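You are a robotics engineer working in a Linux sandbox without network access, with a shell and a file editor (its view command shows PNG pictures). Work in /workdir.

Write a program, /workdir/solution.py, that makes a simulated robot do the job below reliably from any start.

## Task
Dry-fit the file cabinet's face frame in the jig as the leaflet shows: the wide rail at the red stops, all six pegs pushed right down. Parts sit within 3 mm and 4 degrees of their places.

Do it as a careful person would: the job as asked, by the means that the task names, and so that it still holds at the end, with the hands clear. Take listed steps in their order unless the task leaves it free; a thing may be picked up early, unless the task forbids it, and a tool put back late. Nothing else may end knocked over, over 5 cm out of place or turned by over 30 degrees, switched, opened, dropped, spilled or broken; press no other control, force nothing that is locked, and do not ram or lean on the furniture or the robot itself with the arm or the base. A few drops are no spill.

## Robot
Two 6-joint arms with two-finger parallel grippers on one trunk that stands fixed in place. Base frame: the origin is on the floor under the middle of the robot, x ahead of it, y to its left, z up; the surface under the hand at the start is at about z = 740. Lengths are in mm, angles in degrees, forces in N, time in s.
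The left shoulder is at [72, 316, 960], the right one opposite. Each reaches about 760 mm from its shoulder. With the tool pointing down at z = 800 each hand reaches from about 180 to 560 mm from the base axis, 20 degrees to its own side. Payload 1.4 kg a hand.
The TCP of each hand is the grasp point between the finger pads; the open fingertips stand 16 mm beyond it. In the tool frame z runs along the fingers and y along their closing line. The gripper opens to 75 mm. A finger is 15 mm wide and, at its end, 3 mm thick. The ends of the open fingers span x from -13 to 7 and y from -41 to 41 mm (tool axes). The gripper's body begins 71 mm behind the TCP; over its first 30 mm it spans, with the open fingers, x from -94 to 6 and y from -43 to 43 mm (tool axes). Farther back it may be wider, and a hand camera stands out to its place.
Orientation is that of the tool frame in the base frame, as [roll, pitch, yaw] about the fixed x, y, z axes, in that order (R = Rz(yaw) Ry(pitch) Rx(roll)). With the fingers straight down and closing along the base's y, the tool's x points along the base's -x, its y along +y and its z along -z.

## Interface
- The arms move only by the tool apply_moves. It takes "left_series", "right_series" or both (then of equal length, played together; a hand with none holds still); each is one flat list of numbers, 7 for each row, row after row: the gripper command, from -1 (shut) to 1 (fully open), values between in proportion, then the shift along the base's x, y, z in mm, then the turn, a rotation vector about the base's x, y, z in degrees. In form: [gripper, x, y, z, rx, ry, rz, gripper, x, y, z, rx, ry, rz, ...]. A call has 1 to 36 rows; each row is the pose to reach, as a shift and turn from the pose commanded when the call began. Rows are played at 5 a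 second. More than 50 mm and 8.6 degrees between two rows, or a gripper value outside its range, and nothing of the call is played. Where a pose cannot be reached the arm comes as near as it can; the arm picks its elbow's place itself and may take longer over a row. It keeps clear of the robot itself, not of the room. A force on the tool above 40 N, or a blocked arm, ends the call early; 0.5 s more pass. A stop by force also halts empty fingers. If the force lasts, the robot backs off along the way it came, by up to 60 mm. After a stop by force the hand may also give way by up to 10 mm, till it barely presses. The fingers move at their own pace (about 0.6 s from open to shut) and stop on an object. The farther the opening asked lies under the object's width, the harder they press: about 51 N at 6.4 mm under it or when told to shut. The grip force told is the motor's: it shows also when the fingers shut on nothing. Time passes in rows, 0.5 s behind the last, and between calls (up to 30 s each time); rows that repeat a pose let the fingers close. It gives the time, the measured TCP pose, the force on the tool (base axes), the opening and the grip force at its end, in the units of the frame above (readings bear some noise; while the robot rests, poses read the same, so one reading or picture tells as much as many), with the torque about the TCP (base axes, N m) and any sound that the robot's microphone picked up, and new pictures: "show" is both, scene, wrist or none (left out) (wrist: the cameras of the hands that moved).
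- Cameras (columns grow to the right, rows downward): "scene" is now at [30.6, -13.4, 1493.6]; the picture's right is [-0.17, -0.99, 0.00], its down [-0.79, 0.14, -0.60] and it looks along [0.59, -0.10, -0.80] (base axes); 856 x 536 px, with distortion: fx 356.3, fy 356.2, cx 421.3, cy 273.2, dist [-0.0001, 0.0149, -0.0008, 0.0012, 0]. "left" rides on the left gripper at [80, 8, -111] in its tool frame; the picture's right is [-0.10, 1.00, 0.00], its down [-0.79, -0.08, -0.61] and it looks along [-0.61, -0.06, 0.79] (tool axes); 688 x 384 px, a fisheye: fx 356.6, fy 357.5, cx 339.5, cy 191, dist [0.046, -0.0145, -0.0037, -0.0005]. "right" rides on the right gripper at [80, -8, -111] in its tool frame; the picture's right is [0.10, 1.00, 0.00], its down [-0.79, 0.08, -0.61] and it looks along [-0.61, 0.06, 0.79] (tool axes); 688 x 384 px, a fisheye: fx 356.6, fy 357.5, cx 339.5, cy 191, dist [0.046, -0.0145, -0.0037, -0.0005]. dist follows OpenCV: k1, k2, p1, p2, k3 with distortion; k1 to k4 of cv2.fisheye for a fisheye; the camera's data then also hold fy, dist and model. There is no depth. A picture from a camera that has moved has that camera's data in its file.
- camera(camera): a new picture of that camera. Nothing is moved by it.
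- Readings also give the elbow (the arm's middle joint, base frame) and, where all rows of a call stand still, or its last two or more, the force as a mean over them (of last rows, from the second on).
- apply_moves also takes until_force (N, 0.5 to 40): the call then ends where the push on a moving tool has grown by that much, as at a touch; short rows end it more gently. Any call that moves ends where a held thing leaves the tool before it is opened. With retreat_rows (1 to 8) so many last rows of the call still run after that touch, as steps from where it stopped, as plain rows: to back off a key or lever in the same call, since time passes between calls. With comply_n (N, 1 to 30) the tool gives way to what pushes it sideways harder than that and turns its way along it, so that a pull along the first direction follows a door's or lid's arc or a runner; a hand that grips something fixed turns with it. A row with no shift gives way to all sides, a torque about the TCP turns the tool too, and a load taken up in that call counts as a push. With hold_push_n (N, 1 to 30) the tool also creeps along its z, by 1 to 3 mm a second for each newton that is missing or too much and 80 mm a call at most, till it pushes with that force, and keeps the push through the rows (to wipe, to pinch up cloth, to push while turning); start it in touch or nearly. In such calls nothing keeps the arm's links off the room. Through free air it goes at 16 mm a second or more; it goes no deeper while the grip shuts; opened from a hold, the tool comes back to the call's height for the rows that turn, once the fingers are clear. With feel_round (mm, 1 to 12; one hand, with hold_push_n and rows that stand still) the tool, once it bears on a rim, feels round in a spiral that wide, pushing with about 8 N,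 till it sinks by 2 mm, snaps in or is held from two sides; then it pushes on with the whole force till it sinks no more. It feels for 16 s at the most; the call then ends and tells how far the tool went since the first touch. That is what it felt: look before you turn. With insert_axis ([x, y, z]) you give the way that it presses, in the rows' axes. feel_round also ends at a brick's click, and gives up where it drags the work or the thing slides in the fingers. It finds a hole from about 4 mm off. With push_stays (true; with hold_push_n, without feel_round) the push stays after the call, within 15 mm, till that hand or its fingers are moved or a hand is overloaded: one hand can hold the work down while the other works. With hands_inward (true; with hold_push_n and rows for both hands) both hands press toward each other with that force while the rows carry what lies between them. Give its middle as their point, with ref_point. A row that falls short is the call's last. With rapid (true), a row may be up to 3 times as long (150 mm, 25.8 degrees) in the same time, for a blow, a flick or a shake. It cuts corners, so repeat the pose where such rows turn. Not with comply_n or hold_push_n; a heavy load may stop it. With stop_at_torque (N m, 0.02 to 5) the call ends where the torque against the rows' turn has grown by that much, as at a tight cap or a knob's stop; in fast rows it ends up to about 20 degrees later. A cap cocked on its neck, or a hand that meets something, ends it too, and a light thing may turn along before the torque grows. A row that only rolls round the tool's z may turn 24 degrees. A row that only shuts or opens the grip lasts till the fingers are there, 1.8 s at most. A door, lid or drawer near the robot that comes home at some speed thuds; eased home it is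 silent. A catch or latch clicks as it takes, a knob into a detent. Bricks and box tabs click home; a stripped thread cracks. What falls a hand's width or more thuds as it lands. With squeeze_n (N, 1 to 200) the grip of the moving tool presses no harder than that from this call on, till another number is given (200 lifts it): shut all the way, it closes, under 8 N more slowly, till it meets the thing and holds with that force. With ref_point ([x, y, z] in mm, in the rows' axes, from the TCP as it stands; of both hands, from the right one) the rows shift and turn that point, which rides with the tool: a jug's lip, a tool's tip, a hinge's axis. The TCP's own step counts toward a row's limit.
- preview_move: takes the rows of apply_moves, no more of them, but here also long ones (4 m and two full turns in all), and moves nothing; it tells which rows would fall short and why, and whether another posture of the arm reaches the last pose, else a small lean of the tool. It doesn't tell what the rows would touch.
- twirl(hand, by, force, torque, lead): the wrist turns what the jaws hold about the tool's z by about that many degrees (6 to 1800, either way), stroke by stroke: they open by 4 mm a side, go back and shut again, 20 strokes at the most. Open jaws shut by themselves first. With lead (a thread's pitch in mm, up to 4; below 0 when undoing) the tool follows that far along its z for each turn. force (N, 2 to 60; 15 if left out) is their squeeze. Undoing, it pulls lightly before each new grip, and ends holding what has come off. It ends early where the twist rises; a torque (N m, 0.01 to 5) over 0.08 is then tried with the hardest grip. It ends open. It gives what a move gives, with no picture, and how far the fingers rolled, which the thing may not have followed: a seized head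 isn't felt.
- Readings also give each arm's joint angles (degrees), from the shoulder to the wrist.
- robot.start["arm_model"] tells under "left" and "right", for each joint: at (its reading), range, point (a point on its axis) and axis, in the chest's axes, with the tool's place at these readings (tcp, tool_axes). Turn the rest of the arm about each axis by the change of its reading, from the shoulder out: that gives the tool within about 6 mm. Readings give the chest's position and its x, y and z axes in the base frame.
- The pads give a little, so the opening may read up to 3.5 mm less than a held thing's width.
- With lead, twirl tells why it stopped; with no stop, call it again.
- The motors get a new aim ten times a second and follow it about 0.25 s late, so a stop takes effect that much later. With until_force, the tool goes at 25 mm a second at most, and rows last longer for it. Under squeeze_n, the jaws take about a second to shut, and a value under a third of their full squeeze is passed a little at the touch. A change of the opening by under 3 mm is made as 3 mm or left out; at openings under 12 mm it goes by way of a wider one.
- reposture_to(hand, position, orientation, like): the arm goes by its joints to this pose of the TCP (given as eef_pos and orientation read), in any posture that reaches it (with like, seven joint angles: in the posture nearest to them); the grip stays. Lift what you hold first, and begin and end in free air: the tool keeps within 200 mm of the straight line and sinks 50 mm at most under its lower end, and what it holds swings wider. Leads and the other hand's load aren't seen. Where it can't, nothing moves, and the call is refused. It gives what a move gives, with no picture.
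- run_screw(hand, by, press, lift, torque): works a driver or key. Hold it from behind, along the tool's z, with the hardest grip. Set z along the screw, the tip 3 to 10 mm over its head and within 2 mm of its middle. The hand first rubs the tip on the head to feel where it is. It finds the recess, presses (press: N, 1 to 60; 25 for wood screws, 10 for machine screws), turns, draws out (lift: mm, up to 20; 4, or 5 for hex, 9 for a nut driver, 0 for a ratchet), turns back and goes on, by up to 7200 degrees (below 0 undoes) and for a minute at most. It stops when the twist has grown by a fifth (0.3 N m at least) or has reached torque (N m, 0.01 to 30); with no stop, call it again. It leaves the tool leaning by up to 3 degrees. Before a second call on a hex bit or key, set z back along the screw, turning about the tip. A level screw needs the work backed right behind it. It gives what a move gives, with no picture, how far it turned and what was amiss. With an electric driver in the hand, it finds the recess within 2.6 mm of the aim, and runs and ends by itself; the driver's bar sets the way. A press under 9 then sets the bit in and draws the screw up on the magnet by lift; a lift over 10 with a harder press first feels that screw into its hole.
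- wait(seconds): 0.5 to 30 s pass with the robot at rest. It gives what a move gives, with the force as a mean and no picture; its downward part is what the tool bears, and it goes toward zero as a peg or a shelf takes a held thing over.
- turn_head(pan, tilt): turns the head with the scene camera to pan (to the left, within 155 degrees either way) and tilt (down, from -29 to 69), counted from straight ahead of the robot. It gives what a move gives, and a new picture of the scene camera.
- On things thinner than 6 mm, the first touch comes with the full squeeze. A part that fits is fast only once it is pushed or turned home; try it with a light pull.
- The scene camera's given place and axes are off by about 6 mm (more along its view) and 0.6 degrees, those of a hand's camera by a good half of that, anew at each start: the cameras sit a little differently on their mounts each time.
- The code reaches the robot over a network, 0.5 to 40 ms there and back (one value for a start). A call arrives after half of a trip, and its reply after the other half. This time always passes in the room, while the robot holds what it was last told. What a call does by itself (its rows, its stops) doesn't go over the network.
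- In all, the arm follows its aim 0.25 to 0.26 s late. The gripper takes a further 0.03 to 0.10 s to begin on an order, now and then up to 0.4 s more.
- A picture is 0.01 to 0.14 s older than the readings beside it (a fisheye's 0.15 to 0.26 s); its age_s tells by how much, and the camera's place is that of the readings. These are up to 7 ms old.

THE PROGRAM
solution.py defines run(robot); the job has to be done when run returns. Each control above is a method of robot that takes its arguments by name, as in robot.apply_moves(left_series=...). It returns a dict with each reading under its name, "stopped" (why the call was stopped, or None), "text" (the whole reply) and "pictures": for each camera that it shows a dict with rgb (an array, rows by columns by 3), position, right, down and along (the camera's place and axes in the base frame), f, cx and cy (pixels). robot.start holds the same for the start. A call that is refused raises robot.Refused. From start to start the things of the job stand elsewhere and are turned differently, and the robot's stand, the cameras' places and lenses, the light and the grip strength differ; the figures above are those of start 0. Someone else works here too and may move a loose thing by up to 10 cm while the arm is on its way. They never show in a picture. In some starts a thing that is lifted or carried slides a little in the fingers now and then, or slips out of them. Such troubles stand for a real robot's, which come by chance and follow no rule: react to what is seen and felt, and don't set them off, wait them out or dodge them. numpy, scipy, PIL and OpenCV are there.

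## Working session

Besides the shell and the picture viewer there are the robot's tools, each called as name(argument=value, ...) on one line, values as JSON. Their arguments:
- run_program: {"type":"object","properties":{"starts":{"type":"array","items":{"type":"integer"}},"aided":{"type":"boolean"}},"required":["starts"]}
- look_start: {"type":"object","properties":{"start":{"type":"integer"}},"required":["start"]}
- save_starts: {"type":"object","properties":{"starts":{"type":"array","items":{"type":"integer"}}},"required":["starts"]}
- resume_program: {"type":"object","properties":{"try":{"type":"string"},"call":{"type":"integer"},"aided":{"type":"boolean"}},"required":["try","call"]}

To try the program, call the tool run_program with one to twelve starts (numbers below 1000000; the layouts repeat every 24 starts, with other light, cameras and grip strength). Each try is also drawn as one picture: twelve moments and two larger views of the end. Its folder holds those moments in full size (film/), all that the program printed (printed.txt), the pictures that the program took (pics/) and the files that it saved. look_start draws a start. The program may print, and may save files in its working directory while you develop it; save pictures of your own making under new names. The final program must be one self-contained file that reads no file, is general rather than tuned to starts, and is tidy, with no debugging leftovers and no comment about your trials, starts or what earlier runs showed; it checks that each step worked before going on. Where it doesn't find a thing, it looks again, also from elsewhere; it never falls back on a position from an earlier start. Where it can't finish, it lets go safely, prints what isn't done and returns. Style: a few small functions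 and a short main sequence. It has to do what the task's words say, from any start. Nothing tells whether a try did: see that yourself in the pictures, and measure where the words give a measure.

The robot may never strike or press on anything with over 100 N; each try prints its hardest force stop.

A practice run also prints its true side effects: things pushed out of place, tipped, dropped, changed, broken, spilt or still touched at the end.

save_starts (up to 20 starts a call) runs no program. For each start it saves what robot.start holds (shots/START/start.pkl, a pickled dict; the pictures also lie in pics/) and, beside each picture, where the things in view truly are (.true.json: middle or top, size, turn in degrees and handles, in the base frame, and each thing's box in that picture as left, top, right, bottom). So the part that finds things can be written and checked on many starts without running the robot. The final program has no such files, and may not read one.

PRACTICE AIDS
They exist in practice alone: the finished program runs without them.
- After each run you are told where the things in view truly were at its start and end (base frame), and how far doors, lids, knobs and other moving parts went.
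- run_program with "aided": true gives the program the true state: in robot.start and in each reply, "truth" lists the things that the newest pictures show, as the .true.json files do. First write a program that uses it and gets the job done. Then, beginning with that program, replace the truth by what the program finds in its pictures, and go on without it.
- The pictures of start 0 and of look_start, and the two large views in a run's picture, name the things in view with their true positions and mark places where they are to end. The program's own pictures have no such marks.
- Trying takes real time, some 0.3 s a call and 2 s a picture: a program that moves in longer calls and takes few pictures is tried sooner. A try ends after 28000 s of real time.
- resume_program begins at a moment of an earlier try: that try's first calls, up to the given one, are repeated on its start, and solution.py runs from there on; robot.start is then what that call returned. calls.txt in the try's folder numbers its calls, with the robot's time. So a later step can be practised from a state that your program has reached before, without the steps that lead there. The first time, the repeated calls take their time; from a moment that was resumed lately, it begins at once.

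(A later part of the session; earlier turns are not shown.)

View /workdir/runs/032_start1001/film.png

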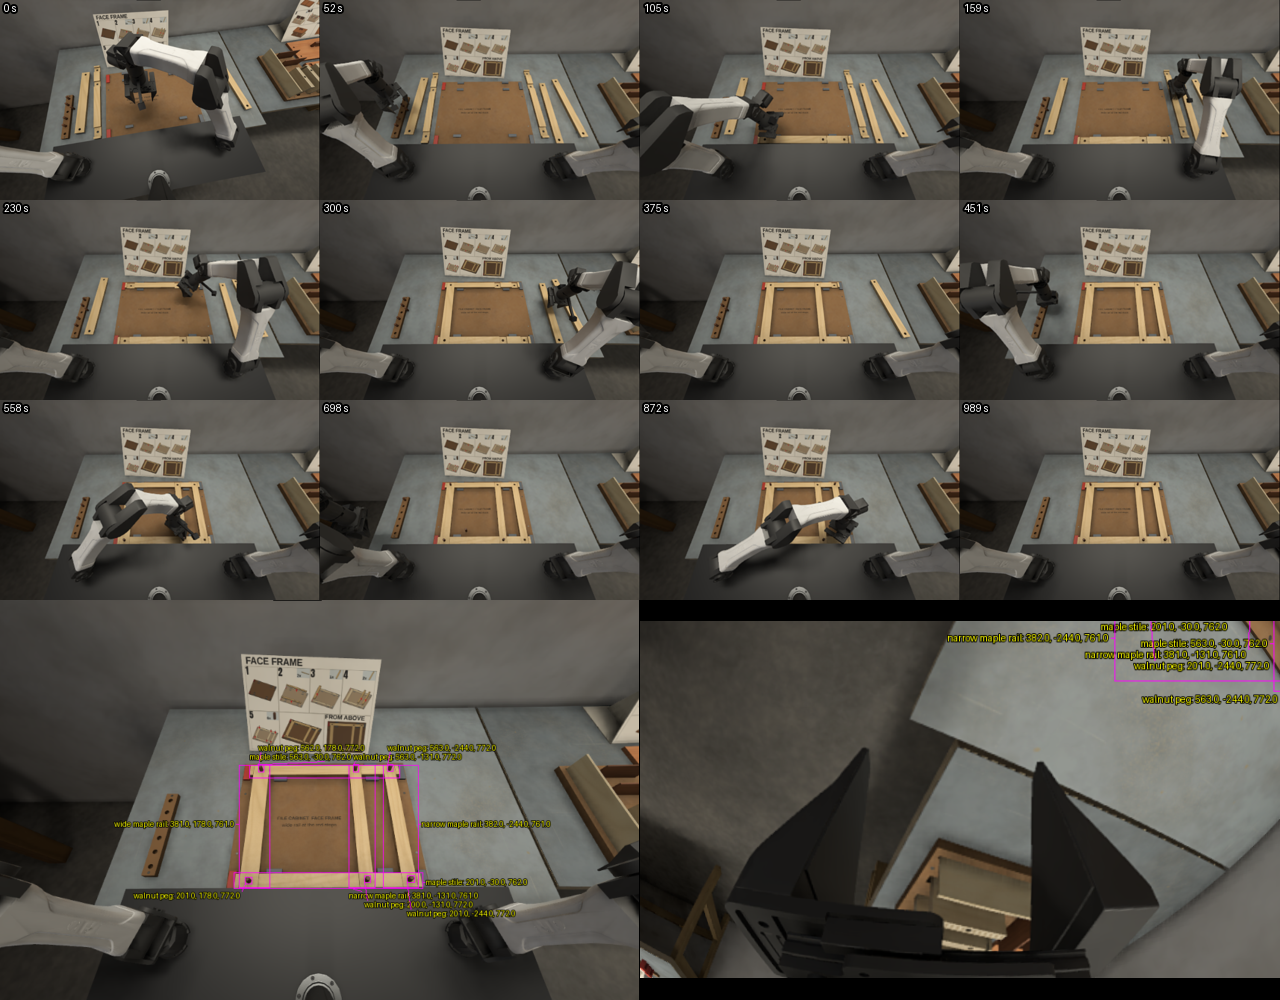

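```bash
cd /workdir && sed -n 420,830p solution.py
```

```text
    local = [body.edges(eye) for body in bodies]
    owner = np.repeat(np.arange(len(bodies)), [len(edges) for edges in local])
    points = np.vstack([apply(body.pose, edges[:, :3]) for body, edges in zip(bodies, local)])
    steps = np.vstack([edges[:, 3:6] @ body.pose[:3, :3].T for body, edges in zip(bodies, local)])
    shown = view.sees(points, [*bodies, *others])
    points, steps, owner, weight = points[shown], steps[shown], owner[shown], np.vstack(local)[shown, 6]
    pixels = view.project(points)
    rates = (view.project(points[:, None] + 0.01 * np.eye(3)) - pixels[:, None]) * 100
    along = np.einsum("nk,nkp->np", steps, rates)
    length = norm(along, axis=1) + 1e-9
    along /= length[:, None]
    across = along[:, ::-1] * [-1, 1]
    track = pixels[:, None] + across[:, None] * np.arange(-reach - 2, reach + 2.1, 0.5)[:, None]
    tone = sum(sample(view.tone, track + k * along[:, None], cv2.INTER_CUBIC) for k in (-1.3, 0, 1.3)) / 3
    contrast = 2 * norm(gaussian_filter1d(tone, 1.3, 1, order=1), axis=2)
    usable = sample(view.clear, track) > 0.99
    contrast = contrast[:, 4:-4] * (usable[:, :-8] & usable[:, 8:])
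    rate, columns = np.einsum("np,nkp->nk", across, rates), [np.zeros((len(points), 0))]
    for slack in slacks:
        sign = np.array([body in slack.things for body in bodies])[owner] - float(view in slack.things)
        columns.append(sign[:, None] * np.c_[rate, np.radians(np.cross(points - slack.pivot, rate))] @ slack.basis)
    return contrast, np.hstack(columns), weight * np.minimum(1, length / 5), owner


def all_profiles(views, *details):
    return [np.concatenate(part) for part in zip(*(edge_profiles(view, *details) for view in views))]


def nearest_edges(contrast, reach):
    """The offset in pixels of the best edge in each profile, and whether there is one."""
    offsets = np.arange(-reach, reach + 0.1, 0.5)
    peak = (contrast[:, 1:-1] >= contrast[:, :-2]) & (contrast[:, 1:-1] > contrast[:, 2:])
    best = (np.sqrt(contrast) * np.exp(-(offsets / reach) ** 2))[:, 1:-1] * peak
    k = best.argmax(1) + 1
    a, b, c = (contrast[np.arange(len(k)), k + d] for d in (-1, 0, 1))
    return offsets[k] + 0.25 * (a - c) / np.minimum(a - 2 * b + c, -1e-6), (b > 0.18) & peak.any(1)


def take_step(slacks, dx):
    for slack, part in zip(slacks, np.split(dx, np.cumsum([len(s.x) for s in slacks])[:-1])):
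        slack.step(part)


def search(views, bodies, others, slacks, scale):
    """Coarse alignment: a cross-entropy search for the step that puts most samples on edges."""
    rng, reach = np.random.default_rng(0), 70
    contrast, rates, weight, _ = all_profiles(views, bodies, others, slacks, reach)
    x = np.concatenate([slack.x for slack in slacks])
    mean, spread = np.zeros(len(x)), np.eye(len(x)) * scale ** 2
    strength, rows = np.tanh(np.maximum(contrast - 0.1, 0) / 0.4), np.arange(len(weight))
    for _ in range(12):
        blur = np.clip(0.4 * np.sqrt(np.einsum("nk,kl,nl->n", rates, spread, rates).sum() / (len(rows) + 1)), 0.8, 5)
        ridge = gaussian_filter1d(strength, 2 * blur, 1) - gaussian_filter1d(strength, 6 * blur, 1)
        tries = rng.multivariate_normal(mean, spread, 1000)
        index = np.clip(2 * (tries @ rates.T + reach) + 0.5, 0, 4 * reach).astype(int)
        score = ridge[rows, index] @ weight * blur - 0.25 * ((tries + x) ** 2).sum(1)
        best = tries[np.argsort(-score)[:40]]
        mean, spread = best.mean(0), 1.2 * np.atleast_2d(np.cov(best.T)) + 0.05 * spread
    take_step(slacks, mean)


def fit(views, bodies, slacks, coarse=1, others=()):
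    """Move what has slack till the bodies' edges agree with the pictures; the others only hide them."""
    for k in range(coarse):
        search(views, bodies, others, slacks, 1 / (1 + k))
    for reach in (5, 4, 3, 3):
        contrast, rates, weight, _ = all_profiles(views, bodies, others, slacks, reach)
        offset, found = nearest_edges(contrast, reach)
        x = np.concatenate([slack.x for slack in slacks])
        dx = np.zeros(len(x))
        for _ in range(6):
            trust = weight * found / (1 + ((offset - rates @ dx) * 5 / reach) ** 2) ** 2
            spread = inv((rates.T * trust) @ rates + np.eye(len(x)))
            dx = spread @ (rates.T @ (trust * offset) - x)
        take_step(slacks, dx)
    ends = np.cumsum([len(slack.x) for slack in slacks])
    for slack, end in zip(slacks, ends):
        slack.spread = spread[end - len(slack.x):end, end - len(slack.x):end]
    return agreement(views, bodies, others)


def agreement(views, bodies, others=()):
    """For each body: the share of its visible edges that the pictures show, and how much is visible."""
    contrast, _, weight, owner = all_profiles(views, bodies, others, [], 3)
    offset, found = nearest_edges(contrast, 3)
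    seen = np.bincount(owner, weight, len(bodies))
    hits = np.bincount(owner, weight * found * (np.abs(offset) < 1), len(bodies))
    return {body: (hit / max(total, 1), total) for body, hit, total in zip(bodies, hits, seen)}


def best_fit(views, body, guesses, others, frame=None):
    """Fit a body from each guess (pose, sigmas); gives the best share and pose. Earlier guesses are favoured."""
    best = (0, None)
    for body.pose, sigmas in guesses:
        share, amount = fit(views, [body], [own_slack(body, sigmas, frame)], 2, others)[body]
        if share > best[0] + 0.02 and amount > 3:
            best = (share, body.pose)
    return best


def best_slide(views, body, others):
    """The shift along its own length at which a body agrees best with the pictures."""
    at, shifts, shares = body.pose, np.arange(-120, 121, 2), []
    for body.pose in at @ pose(shifts):
        shares.append(agreement(views, [body], others)[body][0])
    body.pose = at
    return shifts[np.argmax(shares)]


# ---------------------------------------------------------------- finding things

CELL = 3.0
GRID = np.moveaxis(np.mgrid[60:930:CELL, -810:810:CELL], 0, -1)  # x and y of each cell of a plan of the table


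def colours(view):
    """Warmth (red over blue), redness (red and blue over green) and brightness of each pixel."""
    red, green, blue = np.moveaxis(np.log(cv2.GaussianBlur(view.rgb.astype(np.float32), (0, 0), 0.7) + 10), 2, 0)
    return np.dstack([red - blue, red + blue - 2 * green, red])


def board_colour(view, jig, bodies):
    """The colour of the jig's board in this picture; all other colours are counted from it."""
    spots = apply(jig.pose, [(x, y, 0) for x in range(-140, 141, 20) for y in range(-260, 261, 20)])
    return np.median(sample(colours(view), view.project(spots[view.sees(spots, bodies)])), 0)


def from_above(view, image, z):
    """An image laid out on the grid at this height."""
    return sample(np.float32(image), view.project(np.dstack([GRID, np.full(GRID.shape[:2], z)])))


def find_jig(view):
    """The jig, by its two red stops. Also sets the view's pose right."""
    red = np.uint8(from_above(view, colours(view)[..., 1] > 0.4, TABLE + BOARD + STOP) > 0.5)
    _, _, sizes, centres = cv2.connectedComponentsWithStats(red)
    spots = GRID[0, 0] + CELL * centres[1:, ::-1][sizes[1:, 4] > 25]
    told = view.pose
    for a, b in itertools.permutations(spots, 2):
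        if abs(norm(a - b) - 2 * STILE_X) < 40:
            jig, view.pose = make_jig(), told
            jig.pose = pose(*(a + b) / 2, TABLE + BOARD, np.degrees(np.arctan2(*(a - b)[::-1]))) @ pose(y=-256.5)
            fit([view], [jig], [own_slack(jig, [10, 10, 0, 0, 0, 1.5])], 2, [PLATE])
            slack = own_slack(view, [5, 5, 8, 0.5, 0.5, 0.5], jig.pose)
            if fit([view], [jig], [slack], 2, [PLATE])[jig][0] > 0.7:
                fit([view], [PLATE], [Slack([view, jig], np.diag([8, 0, 0, 0, 0, 0.5])[:, [0, 5]])], 2)
                return jig
    view.pose = told
    return None


def find_leaflet(view, jig):
    """The leaflet as an obstacle, by the lower corners of its white face; else all the room behind the jig."""
    warmth, _, light = np.moveaxis(colours(view) - view.tint, 2, 0)
    white = np.uint8(from_above(view, (light > 0.1) & (np.abs(warmth + 0.43) < 0.13), TABLE) > 0.5)
    _, labels, sizes, _ = cv2.connectedComponentsWithStats(white)
    at, half = jig.pose @ pose(235, z=-BOARD), 300
    for label in 1 + np.nonzero(sizes[1:, 4] > 500)[0]:
        cells = GRID[labels == label]
        a, b = (cells[np.argmax(cells @ way)] for way in ([-1, 0.3], [-1, -0.3]))
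        if abs(norm(a - b) - 420) < 25 and abs(a[1] + b[1] - 2 * jig.pose[1, 3]) < 400:
            at, half = pose(*(a + b) / 2, TABLE, np.degrees(np.arctan2(*(a - b)[::-1])) - 90), norm(a - b) / 2 + 3
    return Body("leaflet", [(0, 200, -half, half, 0, 300)], [], at @ pose(pitch=27))


def best_oblongs(plan, length, width, count):
    """Poses of the oblongs of this size that stand out best in a plan of values from -1 to 1."""
    rows, columns = np.nonzero(cv2.blur(plan, (5, 5)) > 0.7)
    if not len(rows):
        return []
    inside = [(u * length / 2, v * width / 4, 0) for u in np.linspace(-0.97, 0.97, 21) for v in (-1, 1)]
    around = [(u * length / 2, v * (width / 2 + 6), 0) for u in np.linspace(-1, 1, 7) for v in (-1, 1)]
    around += [(u * (length / 2 + 6), 0, 0) for u in (-1, 1)]
    rng, found = np.random.default_rng(0), []

    def scores(guesses):
        cells = (apply(pose(*guesses.T[:2], 0, guesses[:, 2]), inside + around)[..., :2] - GRID[0, 0]) / CELL
        within, beside = np.split(sample(plan, cells[..., ::-1]), [len(inside)], 1)
        return np.minimum(within, 2 * within).mean(1) - 0.6 * np.maximum(beside, 0).mean(1)

    picks = rng.integers(len(rows), size=20000)
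    guesses = np.c_[GRID[rows[picks], columns[picks]], rng.uniform(-90, 90, len(picks))]
    rated = scores(guesses)
    while len(found) < count and rated.max() > 0.15:
        best = guesses[rated.argmax()]
        for scale in (1, 0.5, 0.25, 0.12):
            near = pose(*best[:2], 0, best[2]) @ pose(*(rng.normal(size=(3, 400)) * scale * [[40], [5], [0]]))
            near = np.vstack([best, np.c_[near[:, :2, 3], best[2] + rng.normal(size=400) * scale * 2]])
            best = near[scores(near).argmax()]
        found.append(pose(*best[:2], TABLE, best[2]))
        local = apply(inv(found[-1]), guesses * [1, 1, 0])
        rated[(np.abs(local[:, 0]) < length / 2) & (np.abs(local[:, 1]) < width / 2 + 5)] = 0
    return found


def floor_under(spots, bodies):
    """The height of what lies at each of these places (n, 2)."""
    floor = np.full(len(spots), TABLE)
    for body in bodies:
        local = apply(inv(body.pose), np.c_[spots, np.full(len(spots), body.pose[2, 3])])
        for low, high in zip(body.low, body.high):
            inside = ((local[:, :2] > low[:2]) & (local[:, :2] < high[:2])).all(1)
            floor[inside] = np.maximum(floor[inside], body.pose[2, 3] + high[2])
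    return floor


def at_rest(bar, level, bodies):
    """The pose that a bar settles into when it is let down from a level one."""
    under = np.array([(x, y, low[2]) for low, high in zip(bar.low, bar.high)
                      for x in np.linspace(low[0], high[0], 50) for y in (low[1], 0, high[1])])
    floor = floor_under(apply(level, under)[:, :2], [body for body in bodies if body is not PLATE]) - under[:, 2]
    z, *slopes = linprog([1, 0, 0], -np.c_[np.ones(len(under)), under[:, :2]], -floor, bounds=(None, None)).x
    return raised(level, z - level[2, 3]) @ pose(0, 0, 0, 0, *np.degrees(np.arctan(slopes)) * [-1, 1])


def wood_plan(view, piece, known):
    """A plan of where a picture has the colour of the bars, or of the holder: 1 if so, -1 if not, 0 if it cannot tell."""
    warmth, redness, light = np.moveaxis(colours(view) - view.tint, 2, 0)
    if piece.name == "holder":
        wood = (np.abs(warmth) < 0.25) & (light < 0.05)
    else:
        wood = (warmth > np.where(view.rgb[..., 0] > 250, -0.5, -0.4)) & (warmth + redness < -0.1) & (light > -0.5)
    values = np.int16(np.where(wood, 1, -1) * view.clear)
    for body in known:
        if body.name != "jig" or piece.name == "holder":
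            view.paint(values, body, 0)
    return from_above(view, values, TABLE + THICK)


def lying_guesses(eye, bar, oblong, known):
    """Guesses (pose, sigmas) for a bar that the eye sees as this oblong: lying flat, or at rest on other things."""
    flat, slanted = [], []
    for floor in TABLE + np.array([0, BOARD, BOARD + THICK]):
        rise = floor + 0.7 * bar.high[:, 2].max() - TABLE - THICK
        level = pose(*(eye - oblong[:3, 3])[:2] * rise / (eye[2] - TABLE - THICK), floor - TABLE) @ oblong
        rest = at_rest(bar, level, known)
        if abs(floor_under(level[None, :2, 3], [body for body in known if body.name == "jig"]) - floor) < 1:
            flat.append((level, [12, 6, 0, 0, 0, 1]))
        if abs(rest[2, 3] - floor) < 11 and (floor > TABLE + BOARD or not np.allclose(rest, level, atol=1e-3)):
            slanted.append((rest, [12, 6, 4, 5, 1, 1.5]))
    return flat + slanted


def bar_fits(views, bar, known):
    """(merit, name, quarter, pose) for each way that a bar may lie in the first of the views."""
    eye, fits = views[0].pose[:3, 3], []
    oblongs = best_oblongs(wood_plan(views[0], bar, known), 2 * bar.high[0, 0], 38, 5)
    oblongs += [] if bar.last is None else [pose(*bar.last[:2, 3], TABLE, yaw_of(bar.last))]
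    turns, quarters = (0, 180) if bar.name == "stile" else (0,), range(1 if bar.last is None else 4)
    for oblong, turn, quarter in itertools.product(oblongs, turns, quarters):
        bar.lay(quarter)
        for guess in lying_guesses(eye, bar, oblong @ pose(yaw=turn), known):
            share, found = best_fit(views, bar, [guess], known)
            if share > GOOD_FIT and all(body.distance(apply(found, bar.samples[:, :3])).min() > -6 for body in known):
                fits.append((share - 0.01 * (quarter > 0) - 0.03 * (found[2, 2] < 0.99999), bar.name, quarter, found))
    bar.pose = None
    return fits


def find_bars(views, lost, known):
    """Set the poses of lost bars. Where several explain the same wood, the one that fits best gets it."""
    fits = [entry for bar in {bar.name: bar for bar in lost}.values() for entry in bar_fits(views, bar, known)]
    placed = [body for body in known if isinstance(body, Bar)]
    for _, name, quarter, found in sorted(fits, key=lambda entry: -entry[0]):
        bar = next((bar for bar in lost if bar.name == name and bar.pose is None), None)
        axis = apply(found, [(x, 0, LAP) for x in range(-160, 161, 40)])
        if bar and all(np.median(other.distance(axis)) > 10 for other in placed):
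            bar.lay(quarter)
            bar.pose = found
            placed.append(bar)


def find_holder(view, holder, known):
    """Set the pose of the peg holder, if the view shows it."""
    oblongs = best_oblongs(wood_plan(view, holder, known), 2 * holder.high[0, 0], holder.width, 5)
    share, found = best_fit([view], holder, [(oblong, [12, 5, 0, 0, 0, 1]) for oblong in oblongs], known)
    holder.pose = found if share > GOOD_FIT else None


def peg_marks(view):
    """1 where a picture has the pegs' colour, -1 where it has not, 0 where it cannot tell."""
    warmth, redness, _ = np.moveaxis(colours(view) - view.tint, 2, 0)
    walnut = (warmth > -0.3) & (cv2.blur(redness, (3, 3)) > 0.085) & (cv2.dilate(redness, np.ones((5, 5))) < 0.4)
    return np.where(walnut, 1, -1).astype(np.float32) * view.clear


def strike_out(peg, views, marks):
    """Clear the marks that a known peg accounts for."""
    for view, mark in zip(views, marks):
        for x, y in ((7, 0), (0, 7), (5, 5), (5, -5)):
            view.fill(mark, apply(peg.pose, [(x, y, 21), (-x, -y, 21), (-x, -y, -21), (x, y, -21)]), 0)


def peg_guesses(views, marks, known, sockets, area):
    """Poses that a peg may have, in a socket, standing or lying, and how much each kind is favoured."""
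    spots = GRID[area]
    seeds = [sample(mark, view.project(np.c_[spots, np.full(len(spots), TABLE + z)])) > 0.5
             for view, mark in zip(views, marks) for z in (6, 20, 38)]
    spots = spots[np.any(seeds, 0)]
    floor = floor_under(spots, [body for body in known if body is not PLATE])
    lying = pose(*spots.T[..., None], floor[:, None] + PEG_RADIUS, np.arange(0, 180, 15), 90).reshape(-1, 4, 4)
    standing = pose(*spots.T, floor + PEG_LENGTH / 2)[norm(spots[:, None] - sockets[:, :2, 3], axis=2).min(1) > 12]
    return np.concatenate([sockets, standing, lying]), np.repeat([0.2, 0.1, 0], [len(sockets), len(standing), len(lying)])


def find_pegs(views, known, sockets, area, count):
    """Up to so many further pegs in the sockets (poses) or in an area of the grid, the surest first."""
    marks, found = [peg_marks(view) for view in views], []
    for peg in (body for body in known if body.name == "peg"):
        strike_out(peg, views, marks)
    guesses, liking = peg_guesses(views, marks, known, sockets, area)
    axes = apply(guesses, [(0, 0, z) for z in np.linspace(-17, 17, 6)])
    likely = np.any([sample(mark, view.project(axes[:, 2:5])).sum(1) > 1 for view, mark in zip(views, marks)], 0)
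    guesses, liking, axes = guesses[likely], liking[likely], axes[likely]
    pixels = [view.project(axes) for view in views]
    shown = [view.sees(axes.reshape(-1, 3), known).reshape(axes.shape[:2]) for view in views]
    for _ in range(40 if len(guesses) else 0):
        score = sum(sample(*pair) * seen for *pair, seen in zip(marks, pixels, shown)).sum(1) / (sum(shown).sum(1) + 3)
        best = np.argmax(score + liking)
        if score[best] + liking[best] < 0.35 or len(found) == count:
            break
        peg = Peg(guesses[best])
        slack = own_slack(peg, [2.5, 2.5, 0.5, 0, 0, 8], pose(*peg.pose[:3, 3]))
        share, amount = fit(views, [peg], [slack], 1, known + found)[peg]
        if share > 0.6 and amount > 4:
            found.append(peg)
            strike_out(peg, views, marks)
        liking[norm(guesses[:, :2, 3] - guesses[best, :2, 3], axis=1) < (10 if peg in found else 5)] = -9
    return found


# ---------------------------------------------------------------- one arm

# How far the readings may be off: joints, the arm's stand, the tool's seat, and a rest that fades as the arm moves.
DOUBT = np.repeat([2.0, 2.0, 12.0, 1.0, 2.0, 0.6, 1.5, 0.25], 3)
STIFFNESS = np.repeat([80.0, 10.0], 3) / 3.283  # N m per radian, as N mm per square degree
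FREE, CARRYING, CAREFUL = (32, 5), (18, 3.5), (7, 2)  # the most shift and turn in a row


class Hand:
    """An arm. Poses are true ones, as the cameras see them; `read` and `aim` are in the motors' terms."""

    def __init__(self, robot, name):
        self.robot, self.name, self.side = robot, name, SIDE[name]
        self.mount = self.sight = self.held = self.hold = self.read = None
        self.forget()
        self.note(robot.start)
        self.aim, self.gap, self.sag = self.read, self.opening, np.zeros(6)

    def forget(self):
        """Drop what has been learnt about the errors of the readings."""
        self.error, self.doubt, self.tint = np.zeros(len(DOUBT)), np.diag(DOUBT ** 2), None

    def effect(self, read):
        """The twist that each of the errors gives to the tool, at one reading or a stack of them."""
        out = np.zeros(read.shape[:-2] + (6, len(DOUBT)))
        out[..., :6] = jacobian(self.side, joint_angles(self.side, read)[0])
        out[..., 6:12] = out[..., 18:] = np.eye(6)
        out[..., :3, 9:12] = np.radians(np.cross(read[..., None, :3, 3] - [60, 300 * self.side, 960], np.eye(3)))
        out[..., :3, 12:15] = out[..., 3:, 15:18] = read[..., :3, :3]
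        return out

    def as_read(self, tool):
        """What the motors read when the tool is truly here."""
        return twisted(tool, -self.effect(twisted(tool, -self.effect(tool) @ self.error)) @ self.error)

    def bent(self, read, force=(0, 0, 0)):
        """The aim that makes the tool, standing at this reading, carry its load and exert a force."""
        q, force = joint_angles(self.side, read)[0], force + UP * (self.held.weight if self.held else 0)
        torques = (force[..., None] * jacobian(self.side, q)[..., :3, :]).sum(-2)
        return joint_frames(self.side, q + torques / STIFFNESS)[-1]

    def note(self, reply):
        """Take in the readings of a reply."""
        read = pose(*reply[self.name + "_eef_pos"], *reply[self.name + "_orientation"][::-1])
        if self.read is not None:
            keep = np.ones(len(DOUBT))
            keep[-6:] = np.exp(-0.01 - norm(twist(self.read, read) * [1, 1, 1, 4, 4, 4]) / 300)
            self.error = self.error * keep
            self.doubt = self.doubt * np.outer(keep, keep) + np.diag((1 - keep ** 2) * DOUBT ** 2)
        self.read, self.opening = read, reply[self.name + "_gripper_width"]
        self.pose = twisted(read, self.effect(read) @ self.error)
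        if self.held:
            self.held.pose = self.pose @ self.hold

    def slack(self, view):
        """How far the hand, with its camera and its load, may be from where it is thought to be."""
        effect = self.effect(self.read)
        things = [self, view] + [self.held] * bool(self.held)
        return Slack(things, np.linalg.cholesky(effect @ self.doubt @ effect.T))

    def learn(self, slack):
        """A Kalman step on the errors, after a fit has moved the hand."""
        effect = self.effect(self.read)
        before, after = slack.basis @ slack.basis.T, slack.basis @ slack.spread @ slack.basis.T
        gain = self.doubt @ effect.T @ inv(before)
        self.error = self.error + gain @ (twist(self.read, self.pose) - effect @ self.error)
        self.doubt = self.doubt - gain @ (before - after) @ gain.T

    def picture(self):
        """A picture of this hand's camera. The first one also shows how the camera sits to the fingers."""
        self.note(self.robot.wait(seconds=0.5))
        view = View(self.robot.camera(camera=self.name)["pictures"][self.name])
        if self.mount is None:
            fingers = make_fingers(self.opening, self.read)
            if fit([view], [fingers], [own_slack(fingers, [3, 3, 3, 0.3, 0.3, 0.3])], 2)[fingers][0] < 0.8:
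                raise Trouble(f"the {self.name} fingers do not stand out in their picture")
            self.mount, self.sight = inv(fingers.pose) @ view.pose, view
        view.pose, view.tint = self.pose @ self.mount, self.tint
        view.mask_gripper(self.pose, self.opening)
        return view
```

```bash
cd /workdir && sed -n 830,1230p solution.py
```

```text
        return view

    def play(self, aims):
        """Send one row for each aim, kept within the arm's range; raises Trouble if the robot stops on its own."""
        aims = joint_frames(self.side, np.clip(joint_angles(self.side, np.array(aims))[0], *LIMITS))[-1]
        for first in range(0, len(aims), 34):
            part = aims[first:first + 34]
            rows = np.c_[np.full(len(part), np.clip(self.gap / 37.5 - 1, -1, 1)), twist(self.aim, part)]
            try:
                reply = self.robot.apply_moves(**{self.name + "_series": rows.ravel().tolist()})
            except self.robot.Refused as refusal:
                raise Trouble(f"a move of the {self.name} arm was refused: {refusal}") from refusal
            self.note(reply)
            stop = reply["stopped"] or ("out of reach" in reply["text"] and "a pose is out of reach")
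            self.aim = self.read if stop else part[-1]
            if stop:
                raise Trouble(f"the {self.name} arm stopped: {stop}")

    def move(self, goals, pace=CAREFUL):
        """Go through these poses along straight lines."""
        self.play(in_steps([self.aim, *self.bent(self.as_read(np.array(goals)))], *pace))

    def miss(self, goal):
        return twist(self.pose, goal)

    def creep(self, goal, step, way=-UP):
        """Advance along a way in short steps, each making up for what friction left of the last.

        Tells whether the goal was reached; it gives up where something bears a few newtons."""
        start = twist(self.read, self.aim)[:3] @ way
        for _ in range(int(abs(self.miss(goal)[:3] @ way) / step) + 5):
            miss = self.miss(goal)
            ahead = miss[:3] @ way
            if (ahead < 1 and norm(miss[:3] - ahead * way) < 1.5) or twist(self.read, self.aim)[:3] @ way > start + 22:
                break
            change = np.r_[0.8 * (miss[:3] - ahead * way) + np.clip(ahead, 0, step) * way, 0.6 * miss[3:]]
            self.play(in_steps([self.aim, twisted(self.aim, change)], *CAREFUL))
        self.sag = twist(self.bent(self.read), self.aim)
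        return self.miss(goal)[:3] @ way < 4

    def press(self, goal, forces):
        """Go for a pose, and beyond it so as to exert these forces there in turn, as far as there is room."""
        read, skin = twisted(self.as_read(goal), self.sag), gripper_points(self.opening)
        aims = self.bent(read, np.linspace(1, 0, 9)[:, None, None] * np.array(forces, float))
        room = np.minimum(PLATE.distance(apply(aims, skin)).min(-1), 9)
        room -= np.maximum(norm(aims[..., 3] - read[:, 3], axis=-1), 65)
        self.play(in_steps([self.aim, *aims[room.argmax(0), np.arange(len(forces))]], 9, 2.5))

    def grip(self, gap):
        self.gap = gap
        self.play([self.aim] * 2)


# ---------------------------------------------------------------- what is on the table

class Bench:
    """The robot's two hands, and the things before it as last seen; what is lost has no pose."""

    def __init__(self, robot):
        self.robot, self.hands = robot, [Hand(robot, name) for name in SIDE]
        self.holder, self.bars, self.pegs = make_holder(), make_bars(), [Peg(None) for _ in range(6)]
        self.jig = self.head = self.tint = None
        self.around, self.views, self.surveys = list(ROOM), [], itertools.count()

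    def things(self, *but):
        known = [PLATE, self.jig, self.holder, *self.bars, *self.pegs]
        return [thing for thing in known if thing and thing.pose is not None and thing not in but]

    def obstacles(self, *but):
        return self.things(*but) + self.around

    def picture(self):
        """A picture of the scene camera, without what the arms cover. The first one has to show the jig."""
        view = View(self.robot.camera(camera="scene")["pictures"]["scene"])
        if self.jig is None:
            self.jig = find_jig(view)
            if self.jig is None:
                raise Trouble("the jig is not in sight")
            view.tint = board_colour(view, self.jig, [PLATE])
            self.head, self.tint = view.pose, view.tint
            other_work = Body("next table", [(-400, 500, -1200, -720, 0, 140)], [], self.jig.pose)
            self.around += [find_leaflet(view, self.jig), other_work]
        view.pose, view.tint = self.head, self.tint
        for hand in self.hands:
            view.mask_arm(hand)
        return view

    def locate(self, hand, view, slack, anchors):
        """Move a hand and its view to where the picture shows them to be among the anchors."""
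        unsure = np.trace((slack.basis @ slack.basis.T)[3:, 3:]) > 4
        best, found = -1, slack.x
        for start in np.random.default_rng(0).normal(size=(8, 6)) * np.linspace(0, 1, 8)[:, None]:
            slack.step(start - slack.x)
            seen = fit([view], anchors, [slack], 3 if unsure else 1, self.things(*anchors))
            shares, amounts = np.transpose(list(seen.values()))
            share = (shares @ amounts + 10) / (amounts.sum() + 10)
            if share > best + 0.03:
                best, found = share, slack.x
            if best > 0.7:
                break
        slack.step(found - slack.x)
        if best < 0.5:
            hand.forget()
            raise Trouble(f"the {hand.name} camera does not show what was expected")

    def track(self, hand, views, target, leeways):
        """Move the target to where the views show it; gives the slack that it has left, or None if it is not seen."""
        was, held = target.pose, target is hand.held
        axes, guesses = hand.pose if held else pose(*was[:3, 3], yaw_of(was)), [(was, sigmas) for sigmas in leeways]
        share, found = best_fit(views if held else views[:1], target, guesses, self.things(target), axes)
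        seen = share > (0.42 if held or target.name == "peg" else GOOD_FIT)
        target.pose = found if seen else was
        return own_slack(target, leeways[0], axes) if seen else None

    def look(self, hand, target=None, leeways=(), also=()):
        """Set right, by a hand's camera and any other views, where that hand and the things in sight are.

        The target may be off by any of the leeways (sigmas); raises Trouble if it is not there."""
        view = hand.picture()
        slack, bodies = hand.slack(view), self.things(PLATE, hand.held, target)
        self.locate(hand, view, slack, bodies)
        views, slacks, missing = [view, *also], [slack], False
        slacks += [own_slack(thing, [0.7, 0.7, 0, 0, 0, 0.15], pose(*thing.pose[:3, 3]))
                   for thing in bodies if thing is not self.jig]
        if target and (leeway := self.track(hand, views, target, leeways)):
            bodies, slacks = [*bodies, target], [*slacks, leeway]
        elif target:
            missing = not PLATE.hides(view.pose[:3, 3], target.pose[None, :3, 3])[0]
        fit(views, bodies, slacks, 0, [PLATE])
        hand.learn(slack)
        if hand.held:
            hand.hold = inv(hand.pose) @ hand.held.pose
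        if hand.tint is None:
            hand.tint = view.tint = board_colour(view, self.jig, self.things(self.jig))
        self.views = [view] if target else self.views + [view]
        if missing:
            if target is not hand.held:
                target.lose()
            raise Trouble(f"the {target.name} is not where it was")
        return view


# ---------------------------------------------------------------- planning

MARGINS = {"table": 1.0, "jig": 1.0, "plate": 7.0, "leaflet": 10.0, "peg": 6.0}  # the least room to keep
ROOM = [Body("table", [(0, 1000, -1000, 1000, 500, TABLE)], [], pose()),
        Body("trunk", [(-200, 115, -360, 360, 860, 1500)], [], pose())]
HOVER = 40.0  # the height over a part or a place from which a hand looks at it
BEARABLE = 5.0  # the highest cost of a plan that is tried at once


def ramp(room, least, ample):
    """A cost: 0 where there is ample room, 1 at the least that will do, steeply more below."""
    return np.maximum((ample - room) / (ample - least), 0) ** 3


def strain(hand, reads):
    """What it costs to be near a joint's limit or at full stretch."""
    q, stretch = joint_angles(hand.side, reads)
    return ramp(np.minimum(q - LIMITS[0], LIMITS[1] - q), 4, 22).sum(-1) + ramp(REACH - stretch, 0, 64)


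def crowding(points, bodies, span=5.0):
    """What it costs for clouds of points (..., n, 3) to be near these bodies."""
    x, y, z = np.moveaxis(points, -1, 0).copy()
    cost = 0
    for body in bodies:
        least, skin = MARGINS.get(body.name, 3.0), apply(body.pose, body.skin())
        low, high = skin.min(0) - least - span, skin.max(0) + least + span
        near = (z < high[2]) & (x > low[0]) & (x < high[0]) & (y > low[1]) & (y < high[1])
        room = np.full(near.shape, np.inf)
        room[near] = body.distance(points[near])
        cost = cost + ramp(room.min(-1), least, least + span)
    return cost


def over(tools, height=HOVER):
    """Tool pose(s) raised: straight up, but close beside the plate back along the fingers."""
    beside = PLATE.distance(raised(tools, HOVER)[..., :3, 3]) < 27
    way = np.where((beside & (tools[..., 2, 2] < -0.5))[..., None], -tools[..., :3, 2], UP)
    return pose(*np.moveaxis(way * height / way[..., 2:], -1, 0)) @ tools


def hindrance(bench, hand, tools, gap, but=None, push=0.0):
    """What it costs to see each of these tool poses from above, to come down to it, and to push down there."""
    cost = np.full(tools.shape[:-2], np.inf)
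    fair = (tools[..., 2, 2] < -0.1) & (strain(hand, tools) < 12)
    if fair.any():
        skin, tools = gripper_points(gap), tools[fair]
        above, reads = over(tools), hand.as_read(tools)
        reads = np.stack([above @ inv(tools) @ reads, reads, hand.bent(reads, -push * UP)])
        eyes, spots = (above @ hand.mount)[:, :3, 3], tools[:, :3, 3] - 20 * UP
        hidden = sum(PLATE.hides(eyes - shift, spots - shift) for shift in np.outer((0, 6, 14), (1, hand.side, 0))) / 3
        cost[fair] = (strain(hand, reads).max(0) + crowding(apply(reads, skin), [PLATE]).max(0)
                      + crowding(apply(tools, skin), bench.obstacles(but)) + 0.7 * hidden)
    return cost


def grasps(thing):
    """Tool poses in a thing's axes, as [turn that leaves it alike, grasp], and what each grasp costs."""
    if thing.name == "peg":
        tilts = np.array([-45, -40, -30, -20, -10, 0, 10, 20, 30, 40, 45, 50, 55])
        shallow = tilts < -35
        tools = tool_pose(0, 0, 12 - 2 * shallow, 0, tilts) @ pose(1 - 4 * shallow, 0, -8 - 6 * shallow)
        turns = pose(yaw=np.arange(0, 360, 10), pitch=[[0], [180]]).reshape(-1, 1, 4, 4)
        return turns @ tools, 0.2 * (tilts / 45) ** 2 + 0.3 * shallow
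    offset, heading, tilt = (a.ravel() for a in np.meshgrid(np.arange(-60, 61, 20), (0, 180), np.arange(-30, 46, 15)))
    tips = thing.high[:, 2].max() - (9.5 if thing.quarter else 14.5)
    height = tips + 16 * np.cos(np.radians(tilt)) + 6 * np.abs(np.sin(np.radians(tilt)))
    turns = pose(yaw=[[0]] if thing.name == "stile" or thing.quarter % 2 else [[0], [180]])
    return turns @ tool_pose(offset, 0, height, heading, tilt), 0.4 * (offset / 60) ** 2 + 0.15 * ((tilt - 10) / 35) ** 2


def options(bench, thing, places):
    """For [hand, place, grasp]: the least cost of holding a thing there, and the tool's pose for it."""
    tools, costs = grasps(thing)
    tools = places[:, None, None] @ tools
    costs = np.array([hindrance(bench, hand, tools, thing.width + 16, thing, 6) for hand in bench.hands]) + costs / 2
    return costs.min(2), np.take_along_axis(tools[None], costs.argmin(2)[:, :, None, :, None, None], 2)[:, :, 0]


def resting_places(bench, thing, count):
    """Free places where a thing can be put down to be taken anew: on the jig's board, a rail across the stiles."""
    x, y, yaw = np.random.default_rng(0).uniform([-130, -150, -180], [130, 150, 180], (3000, 3)).T
    places, beneath = pose(x, y, -thing.low[:, 2].min(), yaw), [bench.jig]
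    if "rail" in thing.name:
        places, beneath = pose(0, 50 + 0.6 * y[:40], THICK, 180 * (yaw[:40] > 0)), beneath + bench.bars[:2]
    places = bench.jig.pose @ places
    free = crowding(apply(raised(places, 5.5), thing.skin()), bench.obstacles(thing), 0.1) == 0
    for height in (0, HOVER + 15):
        free &= crowding(apply(raised(places, height), thing.skin()), bench.obstacles(thing, *beneath), 10) == 0
    return places[free][:count]


def plan(bench, thing, goals, dislike):
    """The best way to bring a thing to one of the goals, or to a resting place on the way there.

    Gives the hand, the tool's pose for taking the thing, and where the thing is put."""
    costs, tools = options(bench, thing, np.concatenate([thing.pose[None], goals]))
    there = costs[:, 1:] + dislike[:, None]
    if (costs[:, :1] + there).min() > 0.6:
        rests = resting_places(bench, thing, 25 if thing.name == "peg" else 120)
        midway, more = options(bench, thing, rests)
        onward = (midway + there.min(1, keepdims=True)).min((0, 2))
        there = np.concatenate([there, midway + onward[:, None] + 0.6], 1)
        tools, goals = np.concatenate([tools, more], 1), np.concatenate([goals, rests])
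    total = costs[:, :1] + there
    variety = 0.2 * max(thing.tries - 3, 0) * np.random.default_rng(thing.tries).random(costs[:, :1].shape)
    side, place, grasp = np.unravel_index((total + variety).argmin(), total.shape)
    take, put = tools[side, 0, grasp], tools[side, 1 + place, grasp]
    if total.min() > BEARABLE + thing.tries:
        thing.lose()
        raise Trouble(f"no hand can move the {thing.name} from where it is")
    thing.pose = take @ inv(put) @ goals[place]  # the same pose, but for a turn that leaves the thing alike
    return bench.hands[side], take, goals[place]


def climb(costs, tries, rng):
    """Improve the inner knots of a path at random, from the best of these tries; gives the cost and the knots."""
    for spread in np.geomspace(100, 8, 20):
        rated = costs(tries)
        best = tries[rated.argmin()]
        if rated.min() < 0.03:
            break
        change = rng.normal(size=(30, 6, 6)) * spread * [1, 1, 0.5, 0, 0, 0.25] * (rng.random((30, 6, 1)) < 0.5)
        change[:10, 2:] = change[:10, 1:2]
        change[0] = change[:, 0] = change[:, -1] = 0
        tries = best + change
    return rated.min(), best


def joint_knots(hand, goal):
    """Six knots (shift, and turn about z) on the way that the tool takes if all joints turn evenly."""
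    ends = np.array([hand.pose, goal])
    tools = joint_frames(hand.side, np.linspace(*joint_angles(hand.side, ends)[0], 6))[-1]
    tools[[0, -1]] = ends
    swings = np.degrees(np.unwrap(np.arctan2(tools[:, 1, 1], tools[:, 0, 1])))
    return np.c_[tools[:, :3, 3] - hand.pose[:3, 3], np.zeros((6, 2)), swings - swings[0]]


def route(bench, hand, goal):
    """Poses that lead the hand and its load to the goal, low and clear of everything."""
    start, curved, bodies = hand.pose, joint_knots(hand, goal), bench.obstacles(hand.held)
    skin = gripper_points(max(hand.gap, hand.opening))[::2]
    loaded = np.vstack([skin, apply(hand.hold, hand.held.skin())]) if hand.held else skin
    rest, along = twist(start, pose(yaw=-curved[-1, 5]) @ goal) * [0, 0, 0, 1, 1, 1], np.linspace(0, 1, 41)
    blend = np.maximum(1 - np.abs(5 * along[:, None] - np.arange(6)), 0)

    def paths(knots):
        return twisted(twisted(start, np.outer(along, rest)), blend @ knots)

    def costs(knots):
        tools, effort = paths(knots), knots * [1, 1, 5, 0, 0, 2]
        reads = twisted(tools, twist(start, hand.read))
        cost = crowding(apply(tools, loaded), bodies, 25) + crowding(apply(reads, skin), [PLATE]) + strain(hand, reads)
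        detour = norm(np.diff(effort, axis=1), axis=2).sum(1) - norm(effort[:, -1], axis=1)
        return (cost + cost ** 3)[:, 1:-1].mean(1) + detour / 4000

    found, rng = [], np.random.default_rng(0)
    while len(found) < 6 and all(cost > 0.3 for cost, _ in found):
        found.append(climb(costs, np.array([curved, np.linspace(0, curved[-1], 6)]), rng))
    cost, knots = min(found, key=lambda pair: pair[0])
    if cost > 50:
        raise Trouble(f"there is no clear way for the {hand.name} hand")
    return paths(knots)[2::2]


def easiest(bench, tools, gap, dislike, push=0.0):
    """The hand, and the number of one of these tool poses, that cost least and are soonest reached."""
    costs = np.array([hindrance(bench, hand, tools, gap, push=push) + dislike(hand)
                      + norm(twist(hand.pose, tools) * [1, 1, 1, 2, 2, 2], axis=1) / 2000 for hand in bench.hands])
    side, k = np.unravel_index(costs.argmin(), costs.shape)
    return bench.hands[side], k


def lookout(bench, points, distance, least_tilt):
    """The hand, and its pose, whose camera best sees these points from this far."""
    heading, tilt = (a.ravel() for a in np.meshgrid(np.arange(-180, 180, 15), np.arange(least_tilt, 31, 15)))
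    tools = tool_pose(*points.mean(0), heading, tilt) @ pose(0.61 * distance - 80, 0, 111 - 0.79 * distance)

    def unseen(hand):
        eyes = tools @ hand.mount
        framed = sample(hand.sight.clear, hand.sight.project(apply(hand.sight.pose @ inv(eyes), points))) > 0.99
        return 3 * np.mean(~framed | [PLATE.hides(eye[:3, 3], points) for eye in eyes], 1) + ((tilt + 10) / 80) ** 2

    hand, k = easiest(bench, raised(tools, -20), 75, unseen)
    return hand, tools[k]


# ---------------------------------------------------------------- where the parts belong

def places(bench):
    """Name and pose of each part's place, in the leaflet's order."""
    jig = bench.jig.pose
    stiles = [("stile", jig @ pose(x, 0, 0, -90)) for x in (-STILE_X, STILE_X)]
    rails = [(rail.name, jig @ pose(y=y)) for rail, y in zip(bench.bars[2:], RAIL_Y)]
    pegs = []
    for name, place in rails:
        rail = part_at(bench, name, place)
        pegs += [("peg", (rail.pose if rail else place) @ pose(x, 0, PEG_LENGTH / 2)) for x in (STILE_X, -STILE_X)]
    return stiles + rails + pegs


def part_at(bench, name, place):
    """The part that lies at or about a place, turned the right way."""
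    for part in bench.things():
        if part.name == name and not part.quarter:
            lie = inv(place) @ part.pose
            aligned = {"stile": lie[0, 0], "peg": abs(lie[2, 2])}.get(name, abs(lie[0, 0])) > 0.99
            if aligned and norm(lie[:2, 3]) < (4 if name == "peg" else 22) and lie[2, 3] < 15:
                return part
    return None


def height_over(part, place):
    """How far the highest point of a part is above where it would be in its place."""
    return apply(part.pose, part.skin())[:, 2].max() - apply(place, part.skin())[:, 2].max()


def seated(part, place):
    return bool(part) and height_over(part, place) < 3.5 and norm(part.pose[:2, 3] - place[:2, 3]) < 3.5


def open_places(bench):
    """The places that have no part seated in them."""
    return [(name, place) for name, place in places(bench) if not seated(part_at(bench, name, place), place)]


def loose_parts(bench, name):
    taken = [part_at(bench, *entry) for entry in places(bench)]
    return [part for part in bench.things(*taken) if part.name == name]


def stile_goals(jig, place):
    """A stile's place, then poses that lean on the inner stops for where the arm cannot hold it level."""
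    sign, roll = np.sign((inv(jig.pose) @ place)[0, 3]), np.array([0, 10, 15, 20, 25, 30])
    leaning = jig.pose @ pose(sign * 153, 0, STOP, -90, 0, sign * roll) @ pose(y=sign * 19)
    return np.concatenate([[place], leaning]), np.r_[0, 0.4 + roll / 60]


def tipping_goals(bench, bar):
    """Poses in which a bar stands on one long edge, so that it falls a quarter turn nearer to the right way up."""
    margin, sign = (a.ravel() for a in np.meshgrid([5, 9, 13], {1: [-1], 2: [-1, 1], 3: [1]}[bar.quarter]))
    roll = max(45, np.degrees(np.arctan2(bar.width, bar.high[:, 2].max()))) + margin
    edge = sign * bar.width / 2
    goals = resting_places(bench, bar, 40)[:, None] @ pose(0, -edge, 7, roll=sign * roll) @ pose(y=edge)
    return goals.reshape(-1, 4, 4), np.tile(20 / margin ** 2, len(goals))


# ---------------------------------------------------------------- skills

PUSH = 2.5  # a gentle downward force
IN_HAND = [3, 0.7, 2, 0.7, 3, 0.5], [10, 0.7, 5, 0.7, 8, 0.5]  # how far a part may have slid in the fingers (sigmas)


def park(bench, hand):
    """Take a hand out of the way, and out of the scene camera's view."""
    goal = tool_pose(130, 540 * hand.side, 1000, 70 * hand.side)
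    if norm(hand.miss(goal)) > 40:
        hand.move(route(bench, hand, goal), FREE)
```

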